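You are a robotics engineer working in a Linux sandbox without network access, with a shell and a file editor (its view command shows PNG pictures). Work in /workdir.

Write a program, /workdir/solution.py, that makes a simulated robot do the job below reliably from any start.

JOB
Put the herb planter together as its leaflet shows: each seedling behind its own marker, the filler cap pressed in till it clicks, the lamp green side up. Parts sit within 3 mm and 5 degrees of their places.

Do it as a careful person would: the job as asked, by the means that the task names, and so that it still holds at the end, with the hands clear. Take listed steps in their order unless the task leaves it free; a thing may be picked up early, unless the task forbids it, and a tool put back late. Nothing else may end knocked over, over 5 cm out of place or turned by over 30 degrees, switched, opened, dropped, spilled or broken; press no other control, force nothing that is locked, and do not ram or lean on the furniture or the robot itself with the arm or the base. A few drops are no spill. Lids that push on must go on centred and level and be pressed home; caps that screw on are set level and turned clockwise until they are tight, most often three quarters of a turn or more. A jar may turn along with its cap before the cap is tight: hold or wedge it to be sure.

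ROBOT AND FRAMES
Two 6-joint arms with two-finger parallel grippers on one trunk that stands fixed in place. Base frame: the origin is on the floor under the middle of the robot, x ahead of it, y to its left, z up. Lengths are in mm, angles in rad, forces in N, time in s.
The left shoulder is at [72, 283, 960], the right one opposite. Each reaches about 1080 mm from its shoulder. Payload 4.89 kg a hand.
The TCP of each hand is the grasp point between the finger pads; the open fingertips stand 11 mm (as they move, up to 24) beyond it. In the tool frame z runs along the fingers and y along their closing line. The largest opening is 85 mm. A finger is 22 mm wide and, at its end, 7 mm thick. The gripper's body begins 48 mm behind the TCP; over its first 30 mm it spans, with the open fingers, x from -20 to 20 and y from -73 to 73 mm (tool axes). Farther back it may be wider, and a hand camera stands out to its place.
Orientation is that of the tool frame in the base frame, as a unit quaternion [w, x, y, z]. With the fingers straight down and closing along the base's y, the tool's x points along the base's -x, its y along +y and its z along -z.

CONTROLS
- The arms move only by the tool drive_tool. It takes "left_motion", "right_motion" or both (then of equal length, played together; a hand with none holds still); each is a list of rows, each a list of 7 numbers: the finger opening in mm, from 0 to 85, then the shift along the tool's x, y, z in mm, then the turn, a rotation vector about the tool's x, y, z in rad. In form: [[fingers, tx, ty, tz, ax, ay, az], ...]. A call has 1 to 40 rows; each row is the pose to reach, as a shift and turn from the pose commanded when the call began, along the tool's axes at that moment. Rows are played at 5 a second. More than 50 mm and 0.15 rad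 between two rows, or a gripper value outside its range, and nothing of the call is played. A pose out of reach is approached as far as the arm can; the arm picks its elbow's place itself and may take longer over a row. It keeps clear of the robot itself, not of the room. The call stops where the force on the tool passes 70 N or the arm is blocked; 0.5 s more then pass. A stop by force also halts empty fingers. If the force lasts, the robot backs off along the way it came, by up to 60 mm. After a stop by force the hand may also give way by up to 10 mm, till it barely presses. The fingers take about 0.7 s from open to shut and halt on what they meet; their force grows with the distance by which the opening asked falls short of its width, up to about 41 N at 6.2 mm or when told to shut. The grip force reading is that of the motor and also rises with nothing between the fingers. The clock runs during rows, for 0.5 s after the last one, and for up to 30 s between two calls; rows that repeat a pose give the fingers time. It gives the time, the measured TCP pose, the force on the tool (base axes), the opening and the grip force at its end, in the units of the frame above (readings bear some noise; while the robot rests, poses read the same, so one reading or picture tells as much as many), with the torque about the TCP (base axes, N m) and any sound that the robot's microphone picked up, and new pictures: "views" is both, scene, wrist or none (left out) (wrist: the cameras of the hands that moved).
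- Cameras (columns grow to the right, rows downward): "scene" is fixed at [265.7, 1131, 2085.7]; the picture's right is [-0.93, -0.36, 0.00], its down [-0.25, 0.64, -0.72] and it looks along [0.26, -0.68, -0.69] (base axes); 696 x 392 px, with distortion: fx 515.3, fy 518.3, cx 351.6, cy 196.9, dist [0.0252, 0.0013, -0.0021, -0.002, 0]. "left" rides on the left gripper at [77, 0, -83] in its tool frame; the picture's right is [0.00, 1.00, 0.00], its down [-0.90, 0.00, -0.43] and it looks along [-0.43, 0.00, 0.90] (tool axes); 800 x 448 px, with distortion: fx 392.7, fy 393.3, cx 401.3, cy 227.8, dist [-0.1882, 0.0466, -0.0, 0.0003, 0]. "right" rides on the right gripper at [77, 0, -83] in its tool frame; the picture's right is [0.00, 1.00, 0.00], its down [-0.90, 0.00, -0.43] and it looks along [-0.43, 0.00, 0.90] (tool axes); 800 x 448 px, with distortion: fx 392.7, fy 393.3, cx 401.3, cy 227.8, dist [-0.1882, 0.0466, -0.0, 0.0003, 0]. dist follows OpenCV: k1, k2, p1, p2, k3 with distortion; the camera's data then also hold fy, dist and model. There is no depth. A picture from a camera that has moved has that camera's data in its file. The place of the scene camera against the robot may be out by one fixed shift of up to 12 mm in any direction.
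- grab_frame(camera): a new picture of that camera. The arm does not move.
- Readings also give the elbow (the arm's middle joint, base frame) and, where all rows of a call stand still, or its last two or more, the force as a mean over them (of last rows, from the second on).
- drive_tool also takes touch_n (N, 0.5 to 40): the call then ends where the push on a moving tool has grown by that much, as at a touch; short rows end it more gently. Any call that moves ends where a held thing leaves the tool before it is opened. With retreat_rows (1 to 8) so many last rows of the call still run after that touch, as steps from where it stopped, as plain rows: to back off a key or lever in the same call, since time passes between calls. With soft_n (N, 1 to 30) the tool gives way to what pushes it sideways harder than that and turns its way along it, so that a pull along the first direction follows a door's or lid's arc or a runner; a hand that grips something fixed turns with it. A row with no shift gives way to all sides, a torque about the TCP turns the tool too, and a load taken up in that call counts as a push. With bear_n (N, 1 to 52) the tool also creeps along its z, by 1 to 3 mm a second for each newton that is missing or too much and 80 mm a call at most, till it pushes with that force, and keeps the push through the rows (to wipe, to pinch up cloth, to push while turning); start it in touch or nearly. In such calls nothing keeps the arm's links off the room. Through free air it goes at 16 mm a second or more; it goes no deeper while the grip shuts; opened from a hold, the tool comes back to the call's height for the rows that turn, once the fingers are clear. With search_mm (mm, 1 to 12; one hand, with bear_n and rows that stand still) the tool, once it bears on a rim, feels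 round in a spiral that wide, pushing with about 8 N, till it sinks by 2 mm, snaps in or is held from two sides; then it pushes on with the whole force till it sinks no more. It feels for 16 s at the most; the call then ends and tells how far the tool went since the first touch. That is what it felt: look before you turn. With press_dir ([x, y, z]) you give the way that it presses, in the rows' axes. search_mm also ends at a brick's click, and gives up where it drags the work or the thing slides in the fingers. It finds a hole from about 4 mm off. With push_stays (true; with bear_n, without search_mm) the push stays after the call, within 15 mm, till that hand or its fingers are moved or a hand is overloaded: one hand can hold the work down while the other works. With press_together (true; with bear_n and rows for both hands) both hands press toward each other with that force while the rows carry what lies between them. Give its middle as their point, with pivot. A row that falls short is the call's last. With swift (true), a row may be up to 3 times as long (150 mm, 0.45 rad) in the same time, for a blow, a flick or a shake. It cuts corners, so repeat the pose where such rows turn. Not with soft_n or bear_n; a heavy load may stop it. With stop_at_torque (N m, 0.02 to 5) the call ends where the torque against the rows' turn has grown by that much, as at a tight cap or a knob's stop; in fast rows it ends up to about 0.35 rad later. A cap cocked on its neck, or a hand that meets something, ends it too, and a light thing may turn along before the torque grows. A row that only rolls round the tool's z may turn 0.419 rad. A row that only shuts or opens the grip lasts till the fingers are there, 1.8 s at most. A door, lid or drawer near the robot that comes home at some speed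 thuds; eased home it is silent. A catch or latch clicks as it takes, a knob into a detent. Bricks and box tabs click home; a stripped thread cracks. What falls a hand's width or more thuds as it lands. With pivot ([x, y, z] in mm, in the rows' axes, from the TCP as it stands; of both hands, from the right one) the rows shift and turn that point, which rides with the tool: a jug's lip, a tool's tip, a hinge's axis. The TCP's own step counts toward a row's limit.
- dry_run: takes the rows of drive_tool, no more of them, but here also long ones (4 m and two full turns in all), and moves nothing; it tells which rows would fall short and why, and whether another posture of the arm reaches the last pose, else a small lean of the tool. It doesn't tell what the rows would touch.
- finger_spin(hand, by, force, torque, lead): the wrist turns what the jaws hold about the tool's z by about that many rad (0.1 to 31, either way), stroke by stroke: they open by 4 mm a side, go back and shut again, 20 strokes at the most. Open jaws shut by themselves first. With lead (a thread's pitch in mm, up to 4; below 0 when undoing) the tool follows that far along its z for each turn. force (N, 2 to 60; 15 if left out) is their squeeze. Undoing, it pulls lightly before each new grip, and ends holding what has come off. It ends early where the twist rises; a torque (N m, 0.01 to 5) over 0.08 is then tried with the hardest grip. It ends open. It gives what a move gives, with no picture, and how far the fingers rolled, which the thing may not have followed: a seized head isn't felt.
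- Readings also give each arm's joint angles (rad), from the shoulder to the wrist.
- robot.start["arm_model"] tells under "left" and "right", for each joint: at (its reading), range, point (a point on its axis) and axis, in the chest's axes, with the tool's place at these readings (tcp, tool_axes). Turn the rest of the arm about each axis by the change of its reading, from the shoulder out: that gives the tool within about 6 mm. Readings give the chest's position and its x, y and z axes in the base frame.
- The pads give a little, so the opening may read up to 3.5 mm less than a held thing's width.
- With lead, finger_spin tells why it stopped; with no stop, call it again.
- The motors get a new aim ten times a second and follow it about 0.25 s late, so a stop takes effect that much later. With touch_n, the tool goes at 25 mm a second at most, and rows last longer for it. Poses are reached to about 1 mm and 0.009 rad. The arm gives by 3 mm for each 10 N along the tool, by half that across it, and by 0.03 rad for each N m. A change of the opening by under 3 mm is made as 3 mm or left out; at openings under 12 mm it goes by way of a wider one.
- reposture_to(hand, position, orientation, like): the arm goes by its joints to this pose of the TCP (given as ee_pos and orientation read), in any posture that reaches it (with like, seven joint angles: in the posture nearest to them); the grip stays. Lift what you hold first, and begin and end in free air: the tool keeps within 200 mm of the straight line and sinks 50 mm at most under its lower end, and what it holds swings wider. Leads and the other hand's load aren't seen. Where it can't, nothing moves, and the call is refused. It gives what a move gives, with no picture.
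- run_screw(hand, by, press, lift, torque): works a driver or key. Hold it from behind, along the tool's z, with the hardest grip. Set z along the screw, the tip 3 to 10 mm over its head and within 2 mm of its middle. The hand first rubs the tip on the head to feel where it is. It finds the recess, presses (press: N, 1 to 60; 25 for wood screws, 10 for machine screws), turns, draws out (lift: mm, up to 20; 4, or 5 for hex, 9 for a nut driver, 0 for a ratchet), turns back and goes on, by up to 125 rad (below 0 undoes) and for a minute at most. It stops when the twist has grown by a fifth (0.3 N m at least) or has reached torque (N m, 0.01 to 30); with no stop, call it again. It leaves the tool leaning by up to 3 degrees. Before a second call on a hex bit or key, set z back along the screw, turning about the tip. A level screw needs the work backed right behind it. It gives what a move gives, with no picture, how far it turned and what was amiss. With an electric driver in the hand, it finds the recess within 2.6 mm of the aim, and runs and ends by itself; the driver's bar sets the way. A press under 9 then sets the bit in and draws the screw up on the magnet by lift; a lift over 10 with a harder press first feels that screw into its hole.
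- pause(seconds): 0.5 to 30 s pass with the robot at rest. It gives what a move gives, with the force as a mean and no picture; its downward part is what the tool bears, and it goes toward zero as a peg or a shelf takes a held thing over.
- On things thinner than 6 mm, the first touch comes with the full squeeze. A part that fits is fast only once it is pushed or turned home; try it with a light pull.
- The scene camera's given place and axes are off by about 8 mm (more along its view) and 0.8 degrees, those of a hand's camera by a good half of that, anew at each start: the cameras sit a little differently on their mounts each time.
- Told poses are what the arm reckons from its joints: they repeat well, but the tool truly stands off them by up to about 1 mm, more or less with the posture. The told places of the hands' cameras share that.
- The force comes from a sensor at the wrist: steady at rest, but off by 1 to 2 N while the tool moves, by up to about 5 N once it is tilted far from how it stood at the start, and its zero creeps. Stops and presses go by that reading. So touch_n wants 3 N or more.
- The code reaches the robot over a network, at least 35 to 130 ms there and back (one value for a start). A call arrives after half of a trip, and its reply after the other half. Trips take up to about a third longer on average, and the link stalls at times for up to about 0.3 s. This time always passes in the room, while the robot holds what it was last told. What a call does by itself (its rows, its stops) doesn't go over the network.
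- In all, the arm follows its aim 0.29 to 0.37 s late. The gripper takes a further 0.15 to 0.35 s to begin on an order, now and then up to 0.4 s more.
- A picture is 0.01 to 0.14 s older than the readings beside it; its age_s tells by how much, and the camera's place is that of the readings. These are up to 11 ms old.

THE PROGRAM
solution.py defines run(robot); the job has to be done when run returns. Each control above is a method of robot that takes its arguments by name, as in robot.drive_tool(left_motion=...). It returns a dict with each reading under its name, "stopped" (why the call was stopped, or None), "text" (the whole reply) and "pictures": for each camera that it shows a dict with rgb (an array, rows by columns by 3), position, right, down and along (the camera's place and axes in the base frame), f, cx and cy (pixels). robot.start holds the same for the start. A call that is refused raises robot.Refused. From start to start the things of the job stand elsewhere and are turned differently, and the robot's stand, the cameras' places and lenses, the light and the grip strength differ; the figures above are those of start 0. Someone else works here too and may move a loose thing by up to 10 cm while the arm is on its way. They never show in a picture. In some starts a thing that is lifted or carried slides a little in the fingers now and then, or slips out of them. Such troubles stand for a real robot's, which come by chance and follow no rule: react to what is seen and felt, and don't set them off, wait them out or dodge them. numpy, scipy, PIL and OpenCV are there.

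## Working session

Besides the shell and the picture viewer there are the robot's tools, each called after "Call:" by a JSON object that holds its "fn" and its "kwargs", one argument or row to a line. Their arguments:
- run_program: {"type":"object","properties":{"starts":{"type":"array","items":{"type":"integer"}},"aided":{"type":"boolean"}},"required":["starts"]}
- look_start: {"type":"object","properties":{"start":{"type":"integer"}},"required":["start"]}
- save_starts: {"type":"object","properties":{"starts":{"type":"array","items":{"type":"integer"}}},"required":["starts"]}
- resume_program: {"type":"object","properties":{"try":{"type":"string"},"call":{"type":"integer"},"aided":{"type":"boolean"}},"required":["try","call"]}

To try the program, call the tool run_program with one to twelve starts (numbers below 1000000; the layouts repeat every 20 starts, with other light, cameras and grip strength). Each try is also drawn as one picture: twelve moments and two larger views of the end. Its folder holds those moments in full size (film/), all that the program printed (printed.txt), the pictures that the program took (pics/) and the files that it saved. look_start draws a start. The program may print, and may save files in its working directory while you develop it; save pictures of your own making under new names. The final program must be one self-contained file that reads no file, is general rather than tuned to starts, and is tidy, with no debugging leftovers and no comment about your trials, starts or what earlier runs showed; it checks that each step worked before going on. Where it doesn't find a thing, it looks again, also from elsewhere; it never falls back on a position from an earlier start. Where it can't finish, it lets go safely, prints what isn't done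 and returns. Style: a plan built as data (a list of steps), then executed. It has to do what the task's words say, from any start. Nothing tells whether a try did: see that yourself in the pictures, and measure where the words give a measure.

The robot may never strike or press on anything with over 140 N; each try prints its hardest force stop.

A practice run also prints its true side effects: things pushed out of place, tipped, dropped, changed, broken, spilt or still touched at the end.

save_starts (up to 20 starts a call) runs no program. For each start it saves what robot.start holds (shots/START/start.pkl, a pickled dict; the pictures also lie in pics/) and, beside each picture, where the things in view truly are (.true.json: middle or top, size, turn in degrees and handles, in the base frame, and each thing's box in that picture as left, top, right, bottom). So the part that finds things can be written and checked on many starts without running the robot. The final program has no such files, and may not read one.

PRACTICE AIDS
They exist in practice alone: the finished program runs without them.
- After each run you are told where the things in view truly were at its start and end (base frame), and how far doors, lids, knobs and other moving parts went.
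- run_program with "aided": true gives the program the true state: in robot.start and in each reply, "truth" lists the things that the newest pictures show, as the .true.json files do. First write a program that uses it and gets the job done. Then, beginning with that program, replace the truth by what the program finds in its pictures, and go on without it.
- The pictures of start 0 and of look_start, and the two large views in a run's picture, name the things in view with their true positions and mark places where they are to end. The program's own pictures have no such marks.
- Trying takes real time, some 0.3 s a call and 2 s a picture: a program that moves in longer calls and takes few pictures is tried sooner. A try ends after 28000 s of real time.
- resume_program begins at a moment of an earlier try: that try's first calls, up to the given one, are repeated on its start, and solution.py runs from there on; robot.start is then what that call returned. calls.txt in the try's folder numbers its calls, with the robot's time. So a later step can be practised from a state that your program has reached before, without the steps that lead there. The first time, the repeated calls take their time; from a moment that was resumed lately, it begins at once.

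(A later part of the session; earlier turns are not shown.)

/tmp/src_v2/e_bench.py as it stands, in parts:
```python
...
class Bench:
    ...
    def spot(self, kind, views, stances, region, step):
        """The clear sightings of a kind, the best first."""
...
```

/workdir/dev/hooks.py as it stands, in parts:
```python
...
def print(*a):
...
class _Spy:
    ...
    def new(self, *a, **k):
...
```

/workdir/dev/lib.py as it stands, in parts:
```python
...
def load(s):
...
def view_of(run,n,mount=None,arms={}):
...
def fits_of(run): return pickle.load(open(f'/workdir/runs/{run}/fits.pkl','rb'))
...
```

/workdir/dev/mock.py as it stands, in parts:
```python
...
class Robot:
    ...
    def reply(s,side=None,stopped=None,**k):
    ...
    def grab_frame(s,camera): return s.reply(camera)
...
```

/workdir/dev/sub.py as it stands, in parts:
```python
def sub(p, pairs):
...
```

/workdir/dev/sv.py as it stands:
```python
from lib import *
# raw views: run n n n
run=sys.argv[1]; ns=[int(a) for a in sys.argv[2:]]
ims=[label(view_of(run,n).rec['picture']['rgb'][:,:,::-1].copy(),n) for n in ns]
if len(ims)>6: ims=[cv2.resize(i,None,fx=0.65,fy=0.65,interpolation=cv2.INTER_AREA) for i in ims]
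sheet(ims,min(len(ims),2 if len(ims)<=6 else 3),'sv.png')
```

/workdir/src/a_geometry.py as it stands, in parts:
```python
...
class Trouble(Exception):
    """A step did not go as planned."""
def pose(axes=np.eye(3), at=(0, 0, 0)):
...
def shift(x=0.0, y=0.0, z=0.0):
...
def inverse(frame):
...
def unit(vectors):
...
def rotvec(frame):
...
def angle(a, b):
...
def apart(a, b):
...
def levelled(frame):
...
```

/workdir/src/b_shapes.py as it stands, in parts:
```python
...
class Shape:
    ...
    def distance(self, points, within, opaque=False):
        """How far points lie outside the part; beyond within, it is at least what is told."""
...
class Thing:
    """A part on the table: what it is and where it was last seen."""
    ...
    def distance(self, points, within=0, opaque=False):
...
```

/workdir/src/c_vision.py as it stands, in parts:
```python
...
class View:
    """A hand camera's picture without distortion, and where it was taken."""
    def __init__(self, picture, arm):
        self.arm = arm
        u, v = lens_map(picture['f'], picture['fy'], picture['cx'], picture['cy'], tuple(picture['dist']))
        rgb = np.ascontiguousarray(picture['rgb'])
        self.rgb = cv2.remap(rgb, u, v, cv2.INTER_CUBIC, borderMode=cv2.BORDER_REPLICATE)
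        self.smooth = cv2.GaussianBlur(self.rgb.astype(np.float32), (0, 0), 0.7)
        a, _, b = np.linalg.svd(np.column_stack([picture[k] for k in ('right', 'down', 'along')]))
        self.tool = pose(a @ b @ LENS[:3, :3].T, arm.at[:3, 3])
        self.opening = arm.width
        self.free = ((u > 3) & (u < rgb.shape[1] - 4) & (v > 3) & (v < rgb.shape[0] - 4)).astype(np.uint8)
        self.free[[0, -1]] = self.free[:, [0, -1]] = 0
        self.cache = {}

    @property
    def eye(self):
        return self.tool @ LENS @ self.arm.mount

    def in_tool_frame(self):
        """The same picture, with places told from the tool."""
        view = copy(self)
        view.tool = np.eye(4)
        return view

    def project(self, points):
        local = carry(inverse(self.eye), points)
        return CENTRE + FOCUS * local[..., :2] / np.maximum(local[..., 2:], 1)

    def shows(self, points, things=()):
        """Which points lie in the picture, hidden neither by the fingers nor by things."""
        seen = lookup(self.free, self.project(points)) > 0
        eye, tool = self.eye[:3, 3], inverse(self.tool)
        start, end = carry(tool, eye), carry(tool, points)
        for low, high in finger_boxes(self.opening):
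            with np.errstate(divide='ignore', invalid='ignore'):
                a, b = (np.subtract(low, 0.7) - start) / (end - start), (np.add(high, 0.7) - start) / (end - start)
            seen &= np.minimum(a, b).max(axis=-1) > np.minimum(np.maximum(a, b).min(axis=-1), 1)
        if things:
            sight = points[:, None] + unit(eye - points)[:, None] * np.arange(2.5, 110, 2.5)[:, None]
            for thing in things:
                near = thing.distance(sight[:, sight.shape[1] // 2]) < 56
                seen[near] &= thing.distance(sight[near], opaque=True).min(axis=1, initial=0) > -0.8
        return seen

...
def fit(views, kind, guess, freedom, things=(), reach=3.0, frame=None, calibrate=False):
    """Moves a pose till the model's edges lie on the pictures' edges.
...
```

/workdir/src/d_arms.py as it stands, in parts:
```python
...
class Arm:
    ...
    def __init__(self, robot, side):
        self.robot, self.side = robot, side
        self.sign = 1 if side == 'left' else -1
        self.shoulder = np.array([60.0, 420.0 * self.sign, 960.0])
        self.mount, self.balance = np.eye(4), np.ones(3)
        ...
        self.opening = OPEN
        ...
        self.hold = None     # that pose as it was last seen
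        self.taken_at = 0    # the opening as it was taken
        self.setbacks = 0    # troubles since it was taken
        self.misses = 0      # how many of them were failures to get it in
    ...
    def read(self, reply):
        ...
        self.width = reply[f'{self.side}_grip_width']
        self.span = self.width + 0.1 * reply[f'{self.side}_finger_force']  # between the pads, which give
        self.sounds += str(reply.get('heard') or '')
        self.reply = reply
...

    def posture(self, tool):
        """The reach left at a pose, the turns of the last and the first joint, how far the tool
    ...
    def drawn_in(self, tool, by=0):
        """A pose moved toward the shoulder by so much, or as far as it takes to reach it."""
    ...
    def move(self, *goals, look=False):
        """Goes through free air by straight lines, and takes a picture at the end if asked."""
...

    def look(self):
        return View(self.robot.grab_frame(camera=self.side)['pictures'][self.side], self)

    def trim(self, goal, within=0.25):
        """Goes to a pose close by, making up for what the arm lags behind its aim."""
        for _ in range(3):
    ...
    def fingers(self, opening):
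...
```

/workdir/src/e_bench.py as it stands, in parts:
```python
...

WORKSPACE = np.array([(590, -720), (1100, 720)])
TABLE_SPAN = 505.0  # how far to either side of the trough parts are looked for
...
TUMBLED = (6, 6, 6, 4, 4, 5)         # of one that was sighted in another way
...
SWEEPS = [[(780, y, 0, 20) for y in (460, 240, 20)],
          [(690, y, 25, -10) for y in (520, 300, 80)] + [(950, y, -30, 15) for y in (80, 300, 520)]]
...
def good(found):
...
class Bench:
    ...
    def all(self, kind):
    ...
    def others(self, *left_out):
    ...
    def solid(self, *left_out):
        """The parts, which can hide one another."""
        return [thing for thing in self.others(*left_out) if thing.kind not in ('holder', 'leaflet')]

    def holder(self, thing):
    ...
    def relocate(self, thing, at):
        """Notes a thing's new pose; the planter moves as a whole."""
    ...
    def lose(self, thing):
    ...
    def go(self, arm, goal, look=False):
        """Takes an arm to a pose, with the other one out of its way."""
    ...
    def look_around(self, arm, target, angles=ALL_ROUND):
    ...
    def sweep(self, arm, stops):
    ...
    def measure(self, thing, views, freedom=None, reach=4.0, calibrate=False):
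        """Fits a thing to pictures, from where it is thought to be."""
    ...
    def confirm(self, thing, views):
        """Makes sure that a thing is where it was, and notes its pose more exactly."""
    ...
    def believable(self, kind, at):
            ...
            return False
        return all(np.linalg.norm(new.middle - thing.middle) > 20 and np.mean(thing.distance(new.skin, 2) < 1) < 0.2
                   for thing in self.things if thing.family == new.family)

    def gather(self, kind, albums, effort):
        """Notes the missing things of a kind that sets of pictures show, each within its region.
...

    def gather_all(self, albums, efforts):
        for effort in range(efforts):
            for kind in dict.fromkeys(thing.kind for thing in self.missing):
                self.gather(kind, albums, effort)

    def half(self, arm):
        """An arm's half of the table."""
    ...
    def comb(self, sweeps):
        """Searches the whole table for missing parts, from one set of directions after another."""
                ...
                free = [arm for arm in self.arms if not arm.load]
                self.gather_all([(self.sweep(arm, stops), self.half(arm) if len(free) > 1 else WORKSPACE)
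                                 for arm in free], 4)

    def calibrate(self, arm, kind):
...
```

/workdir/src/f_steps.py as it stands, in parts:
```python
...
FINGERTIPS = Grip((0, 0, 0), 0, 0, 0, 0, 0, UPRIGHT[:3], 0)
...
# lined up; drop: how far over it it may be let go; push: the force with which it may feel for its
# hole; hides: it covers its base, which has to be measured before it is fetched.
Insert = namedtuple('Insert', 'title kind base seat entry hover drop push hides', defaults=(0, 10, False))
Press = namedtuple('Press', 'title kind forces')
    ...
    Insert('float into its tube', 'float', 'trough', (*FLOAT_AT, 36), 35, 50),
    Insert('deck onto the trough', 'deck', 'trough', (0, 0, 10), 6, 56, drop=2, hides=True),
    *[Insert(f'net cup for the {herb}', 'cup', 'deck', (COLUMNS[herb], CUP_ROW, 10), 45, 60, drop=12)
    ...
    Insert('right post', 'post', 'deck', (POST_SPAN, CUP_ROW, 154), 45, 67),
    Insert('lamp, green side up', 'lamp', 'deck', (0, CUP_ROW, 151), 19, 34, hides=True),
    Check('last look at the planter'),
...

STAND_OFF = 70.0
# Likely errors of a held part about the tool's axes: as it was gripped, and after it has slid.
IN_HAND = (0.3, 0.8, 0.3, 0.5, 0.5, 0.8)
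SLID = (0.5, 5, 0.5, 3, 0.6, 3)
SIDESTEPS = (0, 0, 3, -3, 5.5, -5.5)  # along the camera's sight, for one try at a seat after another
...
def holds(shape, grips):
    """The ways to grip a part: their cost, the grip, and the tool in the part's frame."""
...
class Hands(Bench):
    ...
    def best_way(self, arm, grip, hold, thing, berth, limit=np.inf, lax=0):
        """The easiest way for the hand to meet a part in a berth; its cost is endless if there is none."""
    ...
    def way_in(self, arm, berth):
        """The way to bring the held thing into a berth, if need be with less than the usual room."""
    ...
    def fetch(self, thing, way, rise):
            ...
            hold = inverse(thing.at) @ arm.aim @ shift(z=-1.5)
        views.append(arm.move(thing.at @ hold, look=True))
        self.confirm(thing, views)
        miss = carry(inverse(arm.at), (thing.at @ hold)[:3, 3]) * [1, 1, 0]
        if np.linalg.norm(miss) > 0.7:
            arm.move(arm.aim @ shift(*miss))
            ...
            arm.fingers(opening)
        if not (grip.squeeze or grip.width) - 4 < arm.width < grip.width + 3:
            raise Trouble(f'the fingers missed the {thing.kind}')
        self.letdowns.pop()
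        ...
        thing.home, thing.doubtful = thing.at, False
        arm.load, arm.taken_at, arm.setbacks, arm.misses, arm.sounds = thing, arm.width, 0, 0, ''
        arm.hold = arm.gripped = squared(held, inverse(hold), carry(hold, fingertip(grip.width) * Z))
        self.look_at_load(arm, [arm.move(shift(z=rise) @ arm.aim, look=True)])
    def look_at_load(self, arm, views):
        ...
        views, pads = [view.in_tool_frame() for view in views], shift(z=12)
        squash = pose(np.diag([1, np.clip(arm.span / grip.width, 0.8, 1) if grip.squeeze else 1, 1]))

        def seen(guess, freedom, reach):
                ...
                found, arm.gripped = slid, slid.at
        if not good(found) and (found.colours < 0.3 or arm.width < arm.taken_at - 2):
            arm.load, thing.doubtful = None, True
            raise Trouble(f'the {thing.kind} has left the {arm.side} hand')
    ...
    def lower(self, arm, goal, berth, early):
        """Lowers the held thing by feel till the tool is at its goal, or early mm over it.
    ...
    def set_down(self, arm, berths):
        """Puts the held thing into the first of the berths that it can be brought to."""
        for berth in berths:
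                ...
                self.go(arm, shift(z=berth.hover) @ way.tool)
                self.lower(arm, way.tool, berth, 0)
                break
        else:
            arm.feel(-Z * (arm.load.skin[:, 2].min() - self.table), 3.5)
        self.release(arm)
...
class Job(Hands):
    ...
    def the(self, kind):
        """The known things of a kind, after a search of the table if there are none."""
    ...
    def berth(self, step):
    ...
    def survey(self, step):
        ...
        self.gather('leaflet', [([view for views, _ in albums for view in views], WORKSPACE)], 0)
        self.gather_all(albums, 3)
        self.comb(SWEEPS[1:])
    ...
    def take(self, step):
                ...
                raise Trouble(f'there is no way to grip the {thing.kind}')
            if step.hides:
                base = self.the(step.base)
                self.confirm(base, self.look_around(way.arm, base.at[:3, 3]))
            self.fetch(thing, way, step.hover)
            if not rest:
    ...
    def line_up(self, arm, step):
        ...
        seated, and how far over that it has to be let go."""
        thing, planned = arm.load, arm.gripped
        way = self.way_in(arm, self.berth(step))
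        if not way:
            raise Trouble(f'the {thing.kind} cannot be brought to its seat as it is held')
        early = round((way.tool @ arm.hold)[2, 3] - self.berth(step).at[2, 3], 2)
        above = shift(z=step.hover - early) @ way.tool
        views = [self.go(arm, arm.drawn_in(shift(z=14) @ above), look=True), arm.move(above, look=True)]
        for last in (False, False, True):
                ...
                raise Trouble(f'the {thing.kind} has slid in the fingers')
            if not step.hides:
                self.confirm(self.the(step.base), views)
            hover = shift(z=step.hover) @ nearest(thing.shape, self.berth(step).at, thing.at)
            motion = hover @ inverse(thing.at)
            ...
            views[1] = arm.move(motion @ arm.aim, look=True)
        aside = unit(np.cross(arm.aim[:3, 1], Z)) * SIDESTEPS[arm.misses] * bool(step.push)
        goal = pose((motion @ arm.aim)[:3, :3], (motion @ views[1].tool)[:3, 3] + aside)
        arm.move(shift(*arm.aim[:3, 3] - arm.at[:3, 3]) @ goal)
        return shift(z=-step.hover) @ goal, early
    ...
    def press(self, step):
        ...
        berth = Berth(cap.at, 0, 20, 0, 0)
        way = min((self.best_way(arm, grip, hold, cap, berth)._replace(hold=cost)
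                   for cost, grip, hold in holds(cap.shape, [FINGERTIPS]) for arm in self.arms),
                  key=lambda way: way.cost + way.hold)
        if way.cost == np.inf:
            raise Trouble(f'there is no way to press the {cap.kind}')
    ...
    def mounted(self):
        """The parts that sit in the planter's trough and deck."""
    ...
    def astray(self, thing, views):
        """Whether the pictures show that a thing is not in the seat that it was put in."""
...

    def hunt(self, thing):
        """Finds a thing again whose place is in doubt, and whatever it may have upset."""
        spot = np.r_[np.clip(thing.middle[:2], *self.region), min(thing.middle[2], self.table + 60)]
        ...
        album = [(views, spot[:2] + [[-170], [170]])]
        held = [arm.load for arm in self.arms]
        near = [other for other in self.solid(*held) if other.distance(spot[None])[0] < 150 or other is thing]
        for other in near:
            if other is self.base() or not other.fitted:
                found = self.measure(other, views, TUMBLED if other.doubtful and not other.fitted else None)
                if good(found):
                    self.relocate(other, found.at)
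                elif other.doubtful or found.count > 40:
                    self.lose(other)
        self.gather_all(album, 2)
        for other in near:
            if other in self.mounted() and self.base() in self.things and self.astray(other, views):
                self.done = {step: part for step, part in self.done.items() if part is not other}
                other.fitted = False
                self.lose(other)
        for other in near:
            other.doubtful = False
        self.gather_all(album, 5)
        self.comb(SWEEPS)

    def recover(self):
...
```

```bash
cd /workdir; grep -v ' view \|searched' runs/022_start100/trace.txt | cut -c1-200 | awk '/STATE.*net cup for the sage/{f=1} f' | sed -n 1,60p
```

```text
 111.2  424 STATE 117 net cup for the sage
 117.1  424 DETOUR cup 39.94352778421269 (array([939.32, 303.25, 779.43]), array([0.  , 0.97, 0.22]))
 117.1  424 FETCH cup [966.   272.64 778.1 ] left cost 39.9 ((0, 0, -7), 0, 56, 10) tilt 90 slack 63 roll -8
 117.3  434   fit#529 cup [59] [966.92 271.99 777.79] d [ 0.92 -0.65 -0.31] [ 0.03 -0.1  -0.23] e0.82 c0.95 n59 
 117.3  439   call 120 left {'touch_n': 5} [958.7, 273.6, 786.4] F [0.3, 0.2, 0.5] w 68.0 67.9 0.0 
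 117.3  440   call 121 left {} [958.7, 273.5, 786.6] F [0.1, 0.0, 0.7] w 68.0 67.9 0.1 
 117.4  440   fit#530 cup [59, 60] [966.93 271.83 778.44] d [ 0.   -0.16  0.65] [-0.12 -0.57  0.17] e0.85 c0.97 n118 
 117.4  444   call 123 left {} [957.4, 273.1, 787.2] F [0.3, 0.0, 1.5] w 48.5 51.4 12.1 
 117.5  445   fit#531 cup [61] [-7.67 -0.44 11.07] d [-0.05 -0.44  0.95] [-0.    0.17  0.  ] e0.77 c0.94 n50 HAND
 118.0  455   call 126 left {'touch_n': 5} [937.4, 294.0, 792.1] F [0.1, 0.2, 0.7] w 48.5 51.4 12.1 
 118.1  460   call 130 left {'touch_n': 5} [937.4, 293.5, 788.9] F [0.1, 1.5, 2.8] w 48.5 51.4 12.3 
 118.1  461   call 131 left {'touch_n': 5} [937.6, 293.7, 787.7] F [0.3, 1.8, 3.3] w 48.5 51.4 12.1 
 118.1  461 LOWERED cup left -0.7 early 0.0 side [0.29 0.34] tool [ 0.14  0.22 -0.97] roll 91
 118.1  463   call 132 left {} [937.3, 293.2, 787.3] F [0.2, 0.2, 0.8] w 68.0 67.9 0.0 
 118.1  465 HUNT cup [939.63 303.63 778.82]
 118.6  488   fit#567 mint seedling [63, 64, 65] [824.21 203.84 824.84] d [-1.3  -0.11  0.5 ] [-0. -0.  0.] e0.72 c0.96 n162 
 118.6  488   fit#568 mint marker [63, 64, 65] [824.34 359.05 809.77] d [ 0.26 -0.46  0.24] [0.   0.   0.99] e0.67 c0.97 n157 
 118.8  488   fit#569 cup [63, 64, 65] [939.66 301.76 778.03] d [ 0.03 -1.87 -0.79] [-1.02  0.07 -0.3 ] e0.34 c0.60 n234 
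 118.8  488 LOSE cup [939.63 303.63 778.82]
 118.9  488   fit#570 deck [63, 64, 65] [789.01  -1.52 834.99] d [ 0.36 -0.05  0.15] [ 0.03 -0.04 -0.16] e0.81 c0.76 n173 
 121.6  488   fit#575 cup [63, 64, 65] [927.4  301.04 779.11] d [0.23 0.89 0.32] [ 0.39 -0.86  3.74] e0.81 c0.74 n233 
 122.0  488 HUNTED cup [927.4  301.04 779.11] [-0.07  0.97  0.23] []
 123.3  488 FETCH cup [927.4  301.04 779.11] left cost 31.4 ((0, 0, -5), 0, 56, 7) tilt 30 slack 69 roll 77
 123.5  499   fit#583 cup [66] [929.14 301.67 779.21] d [1.74 0.63 0.11] [-0.25 -0.03  0.05] e0.75 c0.98 n93 
 123.5  504   call 140 left {'touch_n': 5} [929.3, 306.5, 786.7] F [-0.7, -1.8, -0.9] w 68.0 67.9 0.0 
 123.5  505   call 141 left {} [929.3, 306.5, 786.9] F [-0.6, -1.6, -0.9] w 68.0 67.9 0.2 
 123.6  505   fit#584 cup [66, 67] [928.99 302.16 779.61] d [-0.14  0.5   0.4 ] [-0.13 -0.03  0.1 ] e0.76 c0.99 n187 
 123.6  507   call 142 left {} [929.4, 306.7, 787.2] F [-0.6, -1.9, -0.8] w 48.5 51.4 11.6 
 123.7  509   fit#585 cup [68] [-2.35 -0.09  9.35] d [ 0.01 -0.09  1.22] [-0.28  0.91  0.16] e0.55 c0.71 n78 HAND
 124.7  527   fit#621 cup [69, 70] [-1.93 -0.67  8.86] d [ 0.43 -0.67  0.73] [-0.63  1.07  0.37] e0.64 c0.99 n161 HAND
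 125.8  527   fit#657 deck [69, 70] [788.38  -1.14 834.79] d [-0.63  0.37 -0.2 ] [ 0.08 -0.06  0.2 ] e0.82 c0.36 n243 
 125.8  527 PRINT net cup for the sage: the deck is not where it was
 125.9  527   fit#658 cup [71] [-1.86 -0.44  8.73] d [ 0.51 -0.44  0.61] [-0.39  1.12  0.23] e0.60 c0.98 n80 HAND
 126.4  527 HUNT deck [789.01  -1.52 834.99]
 127.1  554   fit#694 deck [72, 73, 74] [790.27  -1.27 834.88] d [ 1.26  0.24 -0.1 ] [-0.06  0.1   0.  ] e0.91 c1.00 n480 
 127.2  554   fit#695 float [72, 73, 74] [758.56 118.75 861.33] d [ 0.07 -0.05  0.52] [-0.03 -0.12  0.  ] e0.87 c0.96 n60 
 127.4  554   fit#696 cup [72, 73, 74] [802.48  -0.94 844.9 ] d [0.19 0.35 0.04] [-0.31  1.18 -0.  ] e0.85 c0.89 n200 
 127.5  554   fit#697 cup [72, 73, 74] [802.7  -73.52 844.95] d [ 0.51 -0.24  0.01] [-0.09  1.18 -0.  ] e0.80 c0.87 n196 
 127.5  554 HUNTED deck [790.27  -1.27 834.88] [0. 0. 1.] []
 127.5  554 STATE 151 net cup for the sage
 127.9  571   fit#698 cup [75, 76] [-2.13 -0.86  9.06] d [ 0.23 -0.86  0.93] [-0.46  0.84  0.27] e0.65 c0.93 n164 HAND
 129.1  571   fit#734 deck [75, 76] [788.41  -1.12 834.74] d [-1.87  0.15 -0.15] [ 0.02 -0.02  0.2 ] e0.76 c0.39 n219 
 129.1  571 PRINT net cup for the sage: the deck is not where it was
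 129.2  571   fit#735 cup [77] [-2.16 -0.84  8.72] d [ 0.2  -0.84  0.59] [-0.13 -0.    0.07] e0.61 c0.87 n84 HAND
 129.8  571 HUNT deck [790.27  -1.27 834.88]
 130.4  599   fit#771 mint seedling [78, 79, 80] [825.28 203.67 824.21] d [ 1.08 -0.16 -0.63] [ 0. -0. -0.] e0.72 c0.77 n126 
 130.5  599   fit#772 deck [78, 79, 80] [790.05  -1.19 834.64] d [-0.23  0.08 -0.24] [-0.11  0.06  0.03] e0.91 c1.00 n480 
 130.7  599   fit#773 float [78, 79, 80] [758.54 118.69 861.25] d [ 0.35 -0.19  0.79] [-0.07  0.02  0.  ] e0.85 c0.96 n60 
 130.8  599   fit#774 cup [78, 79, 80] [802.32  -0.94 844.44] d [ 0.26  0.24 -0.19] [-0.15  0.84 -0.  ] e0.79 c0.81 n199 
 130.9  599   fit#775 cup [78, 79, 80] [802.55 -73.61 844.62] d [ 0.56 -0.43 -0.14] [ 0.04  0.87 -0.  ] e0.74 c0.81 n196 
 130.9  599 HUNTED deck [790.05  -1.19 834.64] [0. 0. 1.] []
 130.9  599 STATE 159 net cup for the sage
 131.4  615   fit#776 cup [81, 82] [-1.99 -0.69  8.96] d [ 0.38 -0.69  0.84] [-0.61  1.01  0.36] e0.67 c0.99 n161 HAND
 132.6  615   fit#812 deck [81, 82] [788.38  -1.13 834.73] d [-1.67  0.06  0.08] [ 0.07 -0.05  0.17] e0.82 c0.40 n240 
 132.7  617   fit#813 cup [81, 83] [-1.9  -0.64  8.86] d [ 0.46 -0.64  0.74] [-0.59  1.04  0.34] e0.66 c0.99 n161 HAND
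 133.9  617   fit#849 deck [81, 83] [788.41  -1.22 834.97] d [-1.63 -0.03  0.33] [ 0.08 -0.05  0.18] e0.83 c0.37 n239 
 133.9  617 PRINT net cup for the sage: the deck is not where it was
 134.0  617   fit#850 cup [84] [-1.85 -0.48  8.76] d [ 0.51 -0.48  0.63] [-0.4   1.12  0.23] e0.64 c0.98 n80 HAND
 134.6  617 HUNT deck [790.05  -1.19 834.64]
 135.2  645   fit#886 mint seedling [85, 86, 87] [825.58 203.89 824.03] d [ 0.3   0.22 -0.18] [ 0. -0. -0.] e0.67 c0.77 n124 
```

```bash
cd /workdir; for k in float deck cup 'marker' cap post lamp; do echo "--- $k"; for d in runs/029_* runs/022_*; do grep -B3 "LOWERED [a-z]* *$k" $d/trace.txt | awk -v d=${d#runs/} '/call/{ if ($0 ~ /search_mm/) s=s"S"; else if ($0 ~ /bear_n/) s=s"P"; else if ($0 ~ /TOUCH/) s=s"T"; else s=s"."} /LOWERED/{ $1=$2=$3=""; sub(/tool.*/,""); printf "%s %s %s\n", d, s, $0; s=""}' | head -3; done | sed 's/  */ /g' | paste - - | cut -c1-200; done
```

```text
--- float
029_start201 ..T float left 1.7 early 0.0 side [0.24 0.22] 	029_start202 ..T float left 1.7 early 0.0 side [0.32 0.41] 
029_start204 ..T float left 1.6 early 0.0 side [-0.11 0.6 ] 	029_start209 ..T float left 1.9 early 0.0 side [-0.49 -0.39] 
029_start213 ..T float left 1.9 early 0.0 side [-0.56 -0.41] 	029_start216 ..T float left 1.6 early 0.0 side [ 0.23 -0.23] 
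022_start100 ..T float left 1.5 early 0.0 side [-0.6 0.26] 	022_start101 ..T float left 0.7 early 0.0 side [0.35 0.74] 
022_start102 ..T float left 1.1 early 0.0 side [-0.17 -0.43] 	022_start119 ..T float left 0.4 early 0.0 side [ 0.07 -0.44] 
--- deck
029_start201 ..T deck left -0.2 early 0.0 side [-0.17 0.21] 	029_start202 ..T deck left -0.3 early 0.0 side [ 0.08 -0.23] 
029_start204 ..T deck left -0.9 early 0.0 side [-0.48 0.4 ] 	029_start209 ..T deck left -0.1 early 0.0 side [-0.15 0.03] 
029_start213 .TP deck left -0.5 early 0.0 side [ 0.31 -0.28] 	029_start216 TPS deck left -2.6 early 0.0 side [-6.17 0.11] 
022_start100 ... deck left 0.3 early 0.8 side [-0.7 -0.4] 	022_start101 .TS deck left -3.1 early 0.0 side [ 0.21 -0.16] 
022_start102 ..T deck left -0.3 early 0.0 side [ 0.29 -0.32] 	022_start119 ..T deck left 0.0 early 0.0 side [ 0.59 -0.04] 
--- cup
029_start201 ... cup left -0.4 early 3.5 side [ 0.08 -0.44] 	029_start201 ... cup left -0.2 early 2.4 side [ 0.33 -0.08] 
029_start201 .. cup left -0.3 early 0.0 side [-0.02 -0.09] 	029_start202 ... cup left 0.2 early 3.6 side [0.81 0.44] 
029_start202 ... cup left 0.0 early 3.8 side [-0.14 -0.63] 	029_start202 ... cup left -0.2 early 4.4 side [ 0.39 -0.16] 
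029_start204 ... cup left -0.1 early 2.9 side [0.19 0.77] 	029_start204 ... cup left 0.0 early 3.6 side [0.48 0.23] 
029_start204 ... cup left 0.5 early 0.0 side [0.4 0.16] 	029_start209 ... cup left -0.5 early 3.8 side [-0.45 0.01] 
029_start209 ... cup left 0.2 early 4.3 side [ 0.06 -0.22] 	029_start209 ... cup left 0.0 early 5.4 side [0.16 0.11] 
029_start213 ... cup left -0.2 early 3.0 side [-0.51 -0.96] 	029_start213 ... cup left -0.7 early 4.3 side [ 0.01 -0.19] 
029_start213 ... cup left -0.5 early 3.8 side [-0.54 0.49] 	022_start100 ... cup left 0.3 early 3.1 side [-0.19 -0.44] 
022_start100 ... cup left 0.5 early 3.5 side [0.32 0.09] 	022_start100 ... cup left -0.7 early 0.0 side [0.29 0.34] 
022_start101 ... cup left 0.5 early 3.9 side [0.12 0.38] 	022_start101 ... cup left -0.4 early 4.3 side [0.28 0.52] 
022_start101 ... cup left -0.3 early 5.4 side [-0.28 0.13] 	022_start102 ... cup left 0.0 early 3.4 side [-0.74 -0.34] 
022_start102 ... cup left 0.4 early 3.6 side [ 0.19 -0.04] 	022_start102 ... cup left -0.5 early 3.7 side [-0.17 -0.81] 
022_start119 ... cup left 0.2 early 3.4 side [ 0.58 -0.21] 	022_start119 ... cup left 0.7 early 3.3 side [0.38 0.78] 
022_start119 ... cup left -0.2 early 3.6 side [-0.53 0.23] 	
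--- marker
029_start202 ..T sage marker left 0.1 early 0.0 side [ 0.3 -0.02] 	029_start202 ..T dill marker left 0.4 early 0.0 side [-0.69 0.4 ] 
029_start202 ... mint marker left -0.9 early 0.0 side [-0.04 0.14] 	029_start204 ..T sage marker left 0.4 early 0.0 side [0.28 0.05] 
029_start204 TPS dill marker left 0.6 early 0.0 side [-2.12 -0.4 ] 	029_start204 ..T mint marker left -0.3 early 0.0 side [-0.04 0.01] 
029_start209 TPS sage marker left 0.8 early 0.0 side [-1.19 -0.11] 	029_start209 TPS dill marker left 0.1 early 0.0 side [-1.31 -1.22] 
029_start209 ..T mint marker left 0.0 early 0.0 side [-0.15 -0.41] 	029_start213 ..T sage marker left 0.1 early 0.0 side [-0.01 -0.46] 
029_start213 TPS dill marker left 0.6 early 0.0 side [-1.9 -0.45] 	029_start213 TPS mint marker left -1.7 early 0.0 side [ 0.88 -0.41] 
022_start100 .TS sage marker left -1.3 early 0.0 side [2.02 0.95] 	022_start100 .TS dill marker left -3.4 early 0.0 side [2.92 1.26] 
022_start100 .TS mint marker left -1.1 early 0.0 side [ 2.52 -0.36] 	022_start101 .TS sage marker left -2.0 early 0.0 side [1.62 1.77] 
022_start101 .TS dill marker left -1.5 early 0.0 side [2.13 0.84] 	022_start101 .TS mint marker left -1.7 early 0.0 side [2.25 0.38] 
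022_start102 .TS sage marker left -1.6 early 0.0 side [1.86 1.15] 	022_start102 ..T dill marker left -0.3 early 0.0 side [ 0.44 -0.72] 
022_start102 .TS mint marker left -1.8 early 0.0 side [2.06 1.19] 	022_start119 .TS sage marker left -0.7 early 0.0 side [1.66 0.35] 
022_start119 .TS dill marker left -0.7 early 0.0 side [1.68 0.29] 	022_start119 .TS mint marker left -1.5 early 0.0 side [2.5 0.47] 
--- cap
029_start202 ..T cap left -0.8 early 0.0 side [0.24 0.27] 	029_start204 ..T cap left -0.4 early 0.0 side [ 0.31 -0.38] 
029_start209 ..T cap left -0.0 early 0.0 side [-0.12 0.87] 	029_start213 ..T cap left -0.5 early 0.0 side [ 0.13 -0.05] 
022_start100 ..T cap left -0.1 early 0.0 side [-0.15 -0.25] 	022_start101 ... cap left -1.1 early 0.0 side [ 0.41 -0.17] 
022_start102 ... cap left -1.2 early 0.0 side [0.08 0.09] 	022_start119 ..T cap left -0.2 early 0.0 side [-0.06 0.32] 
--- post
029_start202 ... post left -0.4 early 0.0 side [0.02 0.19] 	029_start202 ... post left 0.1 early 0.0 side [ 0.54 -0.36] 
029_start204 ..T post left 0.2 early 0.0 side [ 0.53 -0.27] 	029_start204 ... post left -0.9 early 0.0 side [0.58 0.81] 
029_start209 TPS post left 0.6 early 0.0 side [ 1.5 -0.04] 	029_start209 ... post left -2.3 early 0.0 side [0.58 0.05] 
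029_start213 ... post left -0.6 early 0.0 side [ 0.66 -0.15] 	029_start213 ..T post left -0.4 early 0.0 side [0.7 0.39] 
022_start100 ..T post left 0.9 early 0.0 side [-0.58 -0.33] 	022_start100 ... post left -0.9 early 0.0 side [-0.16 -0.08] 
022_start101 ... post left -0.5 early 0.0 side [-0.02 0.25] 	022_start101 ... post left -1.9 early 0.0 side [0.58 0.41] 
022_start102 ..T post left -0.0 early 0.0 side [ 0.12 -0.25] 	022_start102 ... post left -1.4 early 0.0 side [ 0.8 -0.09] 
022_start119 ..T post left 0.3 early 0.0 side [-0.41 -0.68] 	022_start119 ... post left -2.7 early 0.0 side [ 0.22 -0.5 ] 
--- lamp
029_start202 ..T lamp left 1.7 early 0.0 side [0.14 0.69] 	029_start204 ..T lamp left 0.5 early 0.0 side [ 1.1 -0.04] 
029_start209 ..T lamp left 1.7 early 0.0 side [-0.33 0.19] 	029_start213 ..T lamp left 1.9 early 0.0 side [0.36 0.35] 
022_start100 ..T lamp left 0.8 early 0.0 side [ 0.19 -0.23] 	022_start101 TSS lamp left 2.7 early 0.0 side [-0.09 -5.72] 
022_start102 ..T lamp left 1.3 early 0.0 side [0.51 0.18] 	022_start119 ..T lamp left 1.6 early 0.0 side [ 0.08 -0.1 ] 
```

```bash
cd /workdir; for k in float deck cup seedling marker cap post lamp; do echo -n "$k: "; cat runs/029_start20[249]/trace.txt runs/029_start213/trace.txt runs/022_*/trace.txt | grep "fit#.* $k .*HAND" | grep -o 'e[0-9.]* c[0-9.]* n[0-9]*' | tr -d 'ecn' | python3 -c "
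import sys,numpy as np
a=np.loadtxt(sys.stdin); print(len(a),'e',np.percentile(a[:,0],[0,5,25,50]).round(2),'c',np.percentile(a[:,1],[0,5,25,50]).round(2),'n',np.percentile(a[:,2],[0,50]))"; done
cd dev; cat > t15.py <<'E'
from lib import *
run='029_start216'; F=fits_of(run); f=F[180]
vs=[view_of(run,n,f['mount']).in_tool_frame() for n in f['views']]
for fr in ((0.5,5,0.5,3,0.6,3),(2,5,0.5,3,0.6,3),(3,5,1,3,1,3)):
    g=f['guess']
    for _ in range(2):
        r=fit(vs,'deck',g,fr,[],4,f['frame']); g=r.at
        print(fr,r.at[:3,3],np.degrees(rotvec(r.at@inverse(F[107]['guess']))),r.edges,r.colours)
E
python t15.py
```

```text
float: 20 e [0.84 0.85 0.87 0.89] c [0.59 0.61 0.7  0.72] n [ 60. 128.]
deck: 21 e [0.09 0.1  0.76 0.78] c [0.57 0.75 0.75 0.85] n [ 62. 126.]
cup: 69 e [0.55 0.63 0.67 0.72] c [0.31 0.67 0.79 0.84] n [ 50. 146.]
seedling: 63 e [0.66 0.72 0.78 0.81] c [0.83 0.83 0.91 0.95] n [44. 92.]
marker: 64 e [0.51 0.78 0.81 0.86] c [0.67 0.67 0.71 0.83] n [ 58. 118.]
cap: 22 e [0.86 0.87 0.88 0.89] c [0.89 0.89 0.97 0.99] n [41. 81.]
post: 41 e [0.83 0.85 0.89 0.91] c [0.7 0.7 0.7 0.7] n [ 98. 200.]
lamp: 18 e [0.83 0.84 0.88 0.92] c [0.79 0.91 0.98 0.98] n [118. 239.]
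(0.5, 5, 0.5, 3, 0.6, 3) [-0.21 33.19 17.02] [ 0.46 -0.16  0.17] 0.7810455992177952 0.6684210526315789
(0.5, 5, 0.5, 3, 0.6, 3) [-0.21 33.19 17.02] [ 0.47 -0.17  0.17] 0.7811115413355681 0.6684210526315789
(2, 5, 0.5, 3, 0.6, 3) [-0.21 33.19 17.02] [ 0.46 -0.17  0.17] 0.7811116817538724 0.6684210526315789
(2, 5, 0.5, 3, 0.6, 3) [-0.21 33.19 17.02] [ 0.46 -0.16  0.17] 0.7780225361051735 0.6684210526315789
(3, 5, 1, 3, 1, 3) [-0.21 33.19 17.02] [ 0.47 -0.17  0.17] 0.7810918304817808 0.6684210526315789
(3, 5, 1, 3, 1, 3) [-0.21 33.19 17.02] [ 0.46 -0.17  0.17] 0.781009873729542 0.6684210526315789
```

```bash
cd /workdir/dev; grep -A22 'STATE.*lamp' ../runs/029_start202/trace.txt | cut -c1-190; n=$(grep -A22 'STATE.*lamp' ../runs/029_start202/trace.txt | grep ' view ' | awk '{print $4}' | tail -2 | tr '\n' ' '); python sv.py 029_start202 $n
```

```text
  72.3  760 STATE 300 lamp, green side up
  72.6  766 view 110 right [ 720.1  117.2 1027.4] call 301
  72.8  772 view 111 right [ 739.3   20.6 1029.3] call 302
  72.9  778 view 112 right [ 798.4  -44.8 1027.5] call 303
  73.2  778   fit#701 deck [110, 111, 112] [789.18  50.25 835.79] d [-0.03  0.08  0.6 ] [-0.02  0.01 -0.02] e0.87 c0.93 n353 
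  73.2  778 FETCH lamp [ 790.16 -316.71  786.79] right cost 9.9 ((0, 0, -6), 0, 36, 9) tilt 10 slack 140 roll 2
  73.3  787 view 113 right [ 806.3 -316.7  863.6] call 304
  73.4  787   fit#702 lamp [113] [ 790.2  -316.33  786.6 ] d [ 0.04  0.38 -0.18] [-0.    0.01  0.07] e0.98 c0.98 n191 
  73.4  792   call 306 right {'touch_n': 5} [793.2, -316.3, 794.2] F [-0.4, -0.5, 0.2] w 50.0 50.0 0.0 
  73.4  793   call 307 right {} [793.1, -316.3, 794.4] F [-0.5, -0.5, -0.1] w 50.0 50.0 0.0 
  73.4  793 view 114 right [ 793.1 -316.3  794.4] call 307
  73.5  793   fit#703 lamp [113, 114] [ 790.22 -316.25  786.74] d [0.02 0.08 0.13] [ 0.    0.02 -0.02] e0.98 c0.99 n322 
  73.5  795   call 308 right {} [793.1, -316.3, 794.4] F [-1.1, -0.3, -0.2] w 0.0 36.0 24.2 
  73.6  796 view 115 right [ 793.1 -316.   828.6] call 309
  73.7  796   fit#704 lamp [115] [1.4  0.79 6.68] d [-0.11  0.79 -1.37] [-0.08  0.24  0.47] e0.88 c0.98 n126 HAND
  73.9  804 view 116 right [ 799.1   47.9 1041.4] call 310
  73.9  805 view 117 right [ 800.2   48.1 1027. ] call 311
  74.0  805   fit#705 lamp [116, 117] [1.41 0.75 6.42] d [-0.09  0.75 -1.62] [-0.02  0.06  0.47] e0.88 c0.99 n250 HAND
  74.1  806 view 118 right [ 800.5   47.2 1026.8] call 312
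  74.2  806   fit#706 lamp [116, 118] [1.41 0.75 6.45] d [-0.1   0.75 -1.6 ] [-0.02  0.07  0.46] e0.88 c0.99 n250 HAND
  74.2  809   call 314 right {'touch_n': 5} [800.7, 48.2, 1016.0] F [0.2, 0.6, -0.9] w 0.0 36.0 23.4 
  74.2  815   call 318 right {'touch_n': 5} [801.1, 48.5, 1006.1] F [0.1, -0.1, -1.0] w 0.0 36.0 23.9 
  74.2  817   call 319 right {'touch_n': 5} [800.8, 48.5, 998.7] F [0.4, 0.2, -1.2] w 0.0 36.0 23.5 
```

View /workdir/v/sv.png

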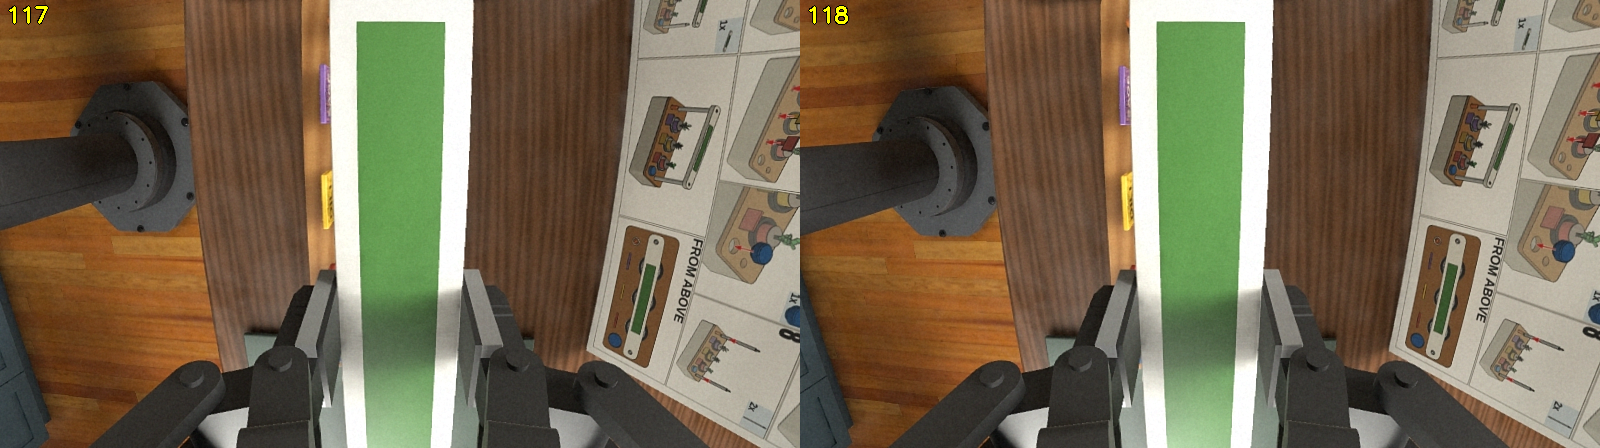

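```bash
cd /workdir; cp -r src /tmp/src_v4; cat > /tmp/edit1.py <<'E'
from sub import sub
sub('src/c_vision.py',[
("""        self.opening = arm.width
        self.free""","""        self.opening = arm.width
        self.load = [Thing(arm.load.kind, self.tool @ arm.hold)] if arm.load else []
        self.free"""),
("""        view.tool = np.eye(4)
""","""        view.tool, view.load = np.eye(4), []
"""),
("""hidden neither by the fingers nor by things.""","""hidden neither by the fingers, their load nor things."""),
("""        if things:
            sight""","""        if things := [*things, *self.load]:
            sight"""),
])
sub('src/d_arms.py',[
("""        self.taken_at = 0    # the opening as it was taken
""",""),
("""        self.span = self.width + 0.1 * reply[f'{self.side}_finger_force']  # between the pads, which give
""","""        self.pressure = reply[f'{self.side}_finger_force']
"""),
("""    def posture(self, tool):""","""    @property
    def pinches(self):
        \"\"\"Whether the jaws, at rest, bear on something.\"\"\"
        return self.width > self.opening + 1.5 or self.opening > 0 and self.pressure > 0.6

    def posture(self, tool):"""),
("""    def look(self):
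        return View(self.robot.grab_frame(camera=self.side)['pictures'][self.side], self)
""","""    def look(self):
        \"\"\"A picture from where it is, once the fingers are at rest.\"\"\"
        self.fingers(self.opening)
        return View(self.robot.grab_frame(camera=self.side)['pictures'][self.side], self)
"""),
])
sub('src/e_bench.py',[
("(1100, 720)])","(1170, 720)])"),
("""        \"\"\"The parts, which can hide one another.\"\"\"
        return [thing for thing in self.others(*left_out) if thing.kind not in ('holder', 'leaflet')]
""","""        \"\"\"The parts that are in no hand, and can hide one another.\"\"\"
        held = [arm.load for arm in self.arms]
        return [thing for thing in self.others(*left_out, *held) if thing.kind not in ('holder', 'leaflet')]
"""),
("""        return all(np.linalg.norm(new.middle - thing.middle) > 20 and np.mean(thing.distance(new.skin, 2) < 1) < 0.2
                   for thing in self.things if thing.family == new.family)
""","""        core = new.middle + 0.8 * (new.skin - new.middle)
        return all(np.linalg.norm(new.middle - thing.middle) > 20
                   and np.mean(thing.distance(core, opaque=True) < -1) < 0.06
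                   for thing in self.things if thing.family == new.family)
"""),
("""    def gather_all(self, albums, efforts):
        for effort in range(efforts):
            for kind in dict.fromkeys(thing.kind for thing in self.missing):
                self.gather(kind, albums, effort)
""","""    def gather_all(self, things, albums, efforts):
        for effort, kind in product(range(efforts), dict.fromkeys(thing.kind for thing in things)):
            self.gather(kind, albums, effort)
"""),
("""                self.gather_all([(self.sweep(arm, stops), self.half(arm) if len(free) > 1 else WORKSPACE)
                                 for arm in free], 4)
""","""                albums = [(self.sweep(arm, stops), self.half(arm) if len(free) > 1 else WORKSPACE) for arm in free]
                self.gather_all(self.missing, albums, 4)
"""),
])
sub('src/f_steps.py',[
("""# hole; hides: it covers its base, which has to be measured before it is fetched.
Insert = namedtuple('Insert', 'title kind base seat entry hover drop push hides', defaults=(0, 10, False))""",
"""# hole; aside: for a part that hides its base, how far behind its seat it is held to see the base.
Insert = namedtuple('Insert', 'title kind base seat entry hover drop push aside', defaults=(0, 10, ()))"""),
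("drop=2, hides=True)","drop=2, aside=(120,))"),
("19, 34, hides=True)","19, 34, aside=(110, -110))"),
("""        views.append(arm.move(thing.at @ hold, look=True))
        self.confirm(thing, views)
""","""        views.append(arm.move(thing.at @ hold, look=True))
        for some in (views[1:], views):
            self.confirm(thing, some)
"""),
("""        if not (grip.squeeze or grip.width) - 4 < arm.width < grip.width + 3:
""","""        if not (arm.pinches or grip.stages) or not (grip.squeeze or grip.width) - 4 < arm.width < grip.width + 3:
"""),
("""        arm.load, arm.taken_at, arm.setbacks, arm.misses, arm.sounds = thing, arm.width, 0, 0, ''
""","""        arm.load, arm.setbacks, arm.misses, arm.sounds = thing, 0, 0, ''
"""),
("""        squash = pose(np.diag([1, np.clip(arm.span / grip.width, 0.8, 1) if grip.squeeze else 1, 1]))
""","""        span = arm.width + PAD_GIVE * arm.pressure
        squash = pose(np.diag([1, np.clip(span / grip.width, 0.8, 1) if grip.squeeze else 1, 1]))
"""),
("""STAND_OFF = 70.0
""","""STAND_OFF = 70.0
PAD_GIVE = 0.1  # mm for each N of grip
"""),
("""        if not good(found) and (found.colours < 0.3 or arm.width < arm.taken_at - 2):
""","""        if not arm.pinches and (found.edges < 0.5 or found.colours < 0.45 or not grip.stages):
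"""),
("""                self.lower(arm, way.tool, berth, 0)
                break
        else:
""","""                if self.lower(arm, way.tool, berth, 0) < max(6, berth.entry / 2):
                    break
                arm.move(shift(z=way.tool[2, 3] + berth.hover - arm.aim[2, 3]) @ arm.aim)
        else:
"""),
("""Puts the held thing into the first of the berths that it can be brought to.""","""Puts the held thing into the first of the berths that takes it."""),
("self.gather_all(albums, 3)","self.gather_all(self.missing, albums, 3)"),
("""            if step.hides:
                base = self.the(step.base)
                self.confirm(base, self.look_around(way.arm, base.at[:3, 3]))
""",""),
("""        thing, planned = arm.load, arm.gripped
        way = self.way_in(arm, self.berth(step))
        if not way:
            raise Trouble(f'the {thing.kind} cannot be brought to its seat as it is held')
        early = round((way.tool @ arm.hold)[2, 3] - self.berth(step).at[2, 3], 2)
        above = shift(z=step.hover - early) @ way.tool
""","""        thing, planned, base = arm.load, arm.gripped, self.the(step.base)
        way = self.way_in(arm, self.berth(step))
        if not way:
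            raise Trouble(f'the {thing.kind} cannot be brought to its seat as it is held')
        early = round((way.tool @ arm.hold)[2, 3] - self.berth(step).at[2, 3], 2)
        above = shift(z=step.hover - early) @ way.tool
        if step.aside:
            stops = [arm.drawn_in(shift(*base.at[:3, 1] * by + 30 * Z) @ above) for by in step.aside]
            self.confirm(base, [self.go(arm, stop, look=True) for stop in stops])
"""),
("""            if not step.hides:
                self.confirm(self.the(step.base), views)
""","""            if not step.aside:
                self.confirm(base, views)
"""),
("""        aside = unit(np.cross(arm.aim[:3, 1], Z)) * SIDESTEPS[arm.misses] * bool(step.push)
        goal = pose((motion @ arm.aim)[:3, :3], (motion @ views[1].tool)[:3, 3] + aside)
""","""        sidestep = unit(np.cross(arm.aim[:3, 1], Z)) * SIDESTEPS[arm.misses] * bool(step.push)
        goal = pose((motion @ arm.aim)[:3, :3], (motion @ views[1].tool)[:3, 3] + sidestep)
"""),
("""        way = min((self.best_way(arm, grip, hold, cap, berth)._replace(hold=cost)
                   for cost, grip, hold in holds(cap.shape, [FINGERTIPS]) for arm in self.arms),
                  key=lambda way: way.cost + way.hold)
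""","""        way = min((self.best_way(arm, grip, hold, cap, berth) for _, grip, hold in holds(cap.shape, [FINGERTIPS])
                   for arm in self.arms), key=lambda way: way.cost)
"""),
("""        held = [arm.load for arm in self.arms]
        near = [other for other in self.solid(*held) if other.distance(spot[None])[0] < 150 or other is thing]
        for other in near:
            if other is self.base() or not other.fitted:
                found = self.measure(other, views, TUMBLED if other.doubtful and not other.fitted else None)
                if good(found):
                    self.relocate(other, found.at)
                elif other.doubtful or found.count > 40:
                    self.lose(other)
        self.gather_all(album, 2)
        for other in near:
            if other in self.mounted() and self.base() in self.things and self.astray(other, views):
                self.done = {step: part for step, part in self.done.items() if part is not other}
                other.fitted = False
                self.lose(other)
        for other in near:
            other.doubtful = False
        self.gather_all(album, 5)
        self.comb(SWEEPS)
""","""        near = [other for other in self.solid() if other.distance(spot[None])[0] < 150 or other is thing]
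        self.seek([other for other in near if not other.fitted and self.gone(other, views)], album)
        if self.base() in near and not self.covered() and self.gone(self.base(), views):
            self.seek([self.base()], album)
        if self.base() in self.things:
            strays = [other for other in self.mounted() if other in near and self.astray(other, views)]
            self.done = {step: part for step, part in self.done.items() if part not in strays}
            for other in strays:
                other.fitted = False
            self.seek(strays, album)
        for other in near:
            other.doubtful = False
        self.comb(SWEEPS)
"""),
("""    def hunt(self, thing):
""","""    def gone(self, thing, views):
        \"\"\"Whether a thing has left its place; if it has not, its pose is noted anew.\"\"\"
        found = self.measure(thing, views, TUMBLED if thing.doubtful and not thing.fitted else None)
        if good(found):
            self.relocate(thing, found.at)
        return not good(found) and (thing.doubtful or found.count > 40)

    def seek(self, things, album):
        for thing in things:
            self.lose(thing)
        self.gather_all(things, album, 5)

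    def covered(self):
        \"\"\"Whether a loose deck may hide the trough. Level and at its seat's height it is in the
        trough, and so tells where that stands.\"\"\"
        step = next(step for step in self.plan if isinstance(step, Insert) and step.kind == 'deck')
        for deck, trough in product(self.all('deck'), self.all('trough')):
            if deck.fitted or trough.distance(deck.skin, 20).min() > 15:
                return False
            under = deck.at @ inverse(shift(*step.seat))
            if abs(under[2, 3] - trough.at[2, 3]) < 3 and angle(under[:3, 2], Z) < 1.2 and apart(under, trough.at) < 40:
                self.relocate(trough, levelled(under))
        return self.base().kind == 'trough'

    def hunt(self, thing):
"""),
])
E
PYTHONPATH=dev python3 /tmp/edit1.py; cat dev/sub.py; grep -n "hides\|taken_at\|\.span" src/*.py dev/hooks.py dev/mock.py dev/lib.py
```

```text
def sub(p, pairs):
    p='/workdir/'+p; s=open(p).read()
    for a,b in pairs:
        assert s.count(a)==1,(p,s.count(a),a)
        s=s.replace(a,b)
    open(p,'w').write(s)
src/b_shapes.py:18:        self.leafy = False          # its last solid is foliage, which hides little
src/f_steps.py:43:# hole; aside: for a part that hides its base, how far behind its seat it is held to see the base.
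```

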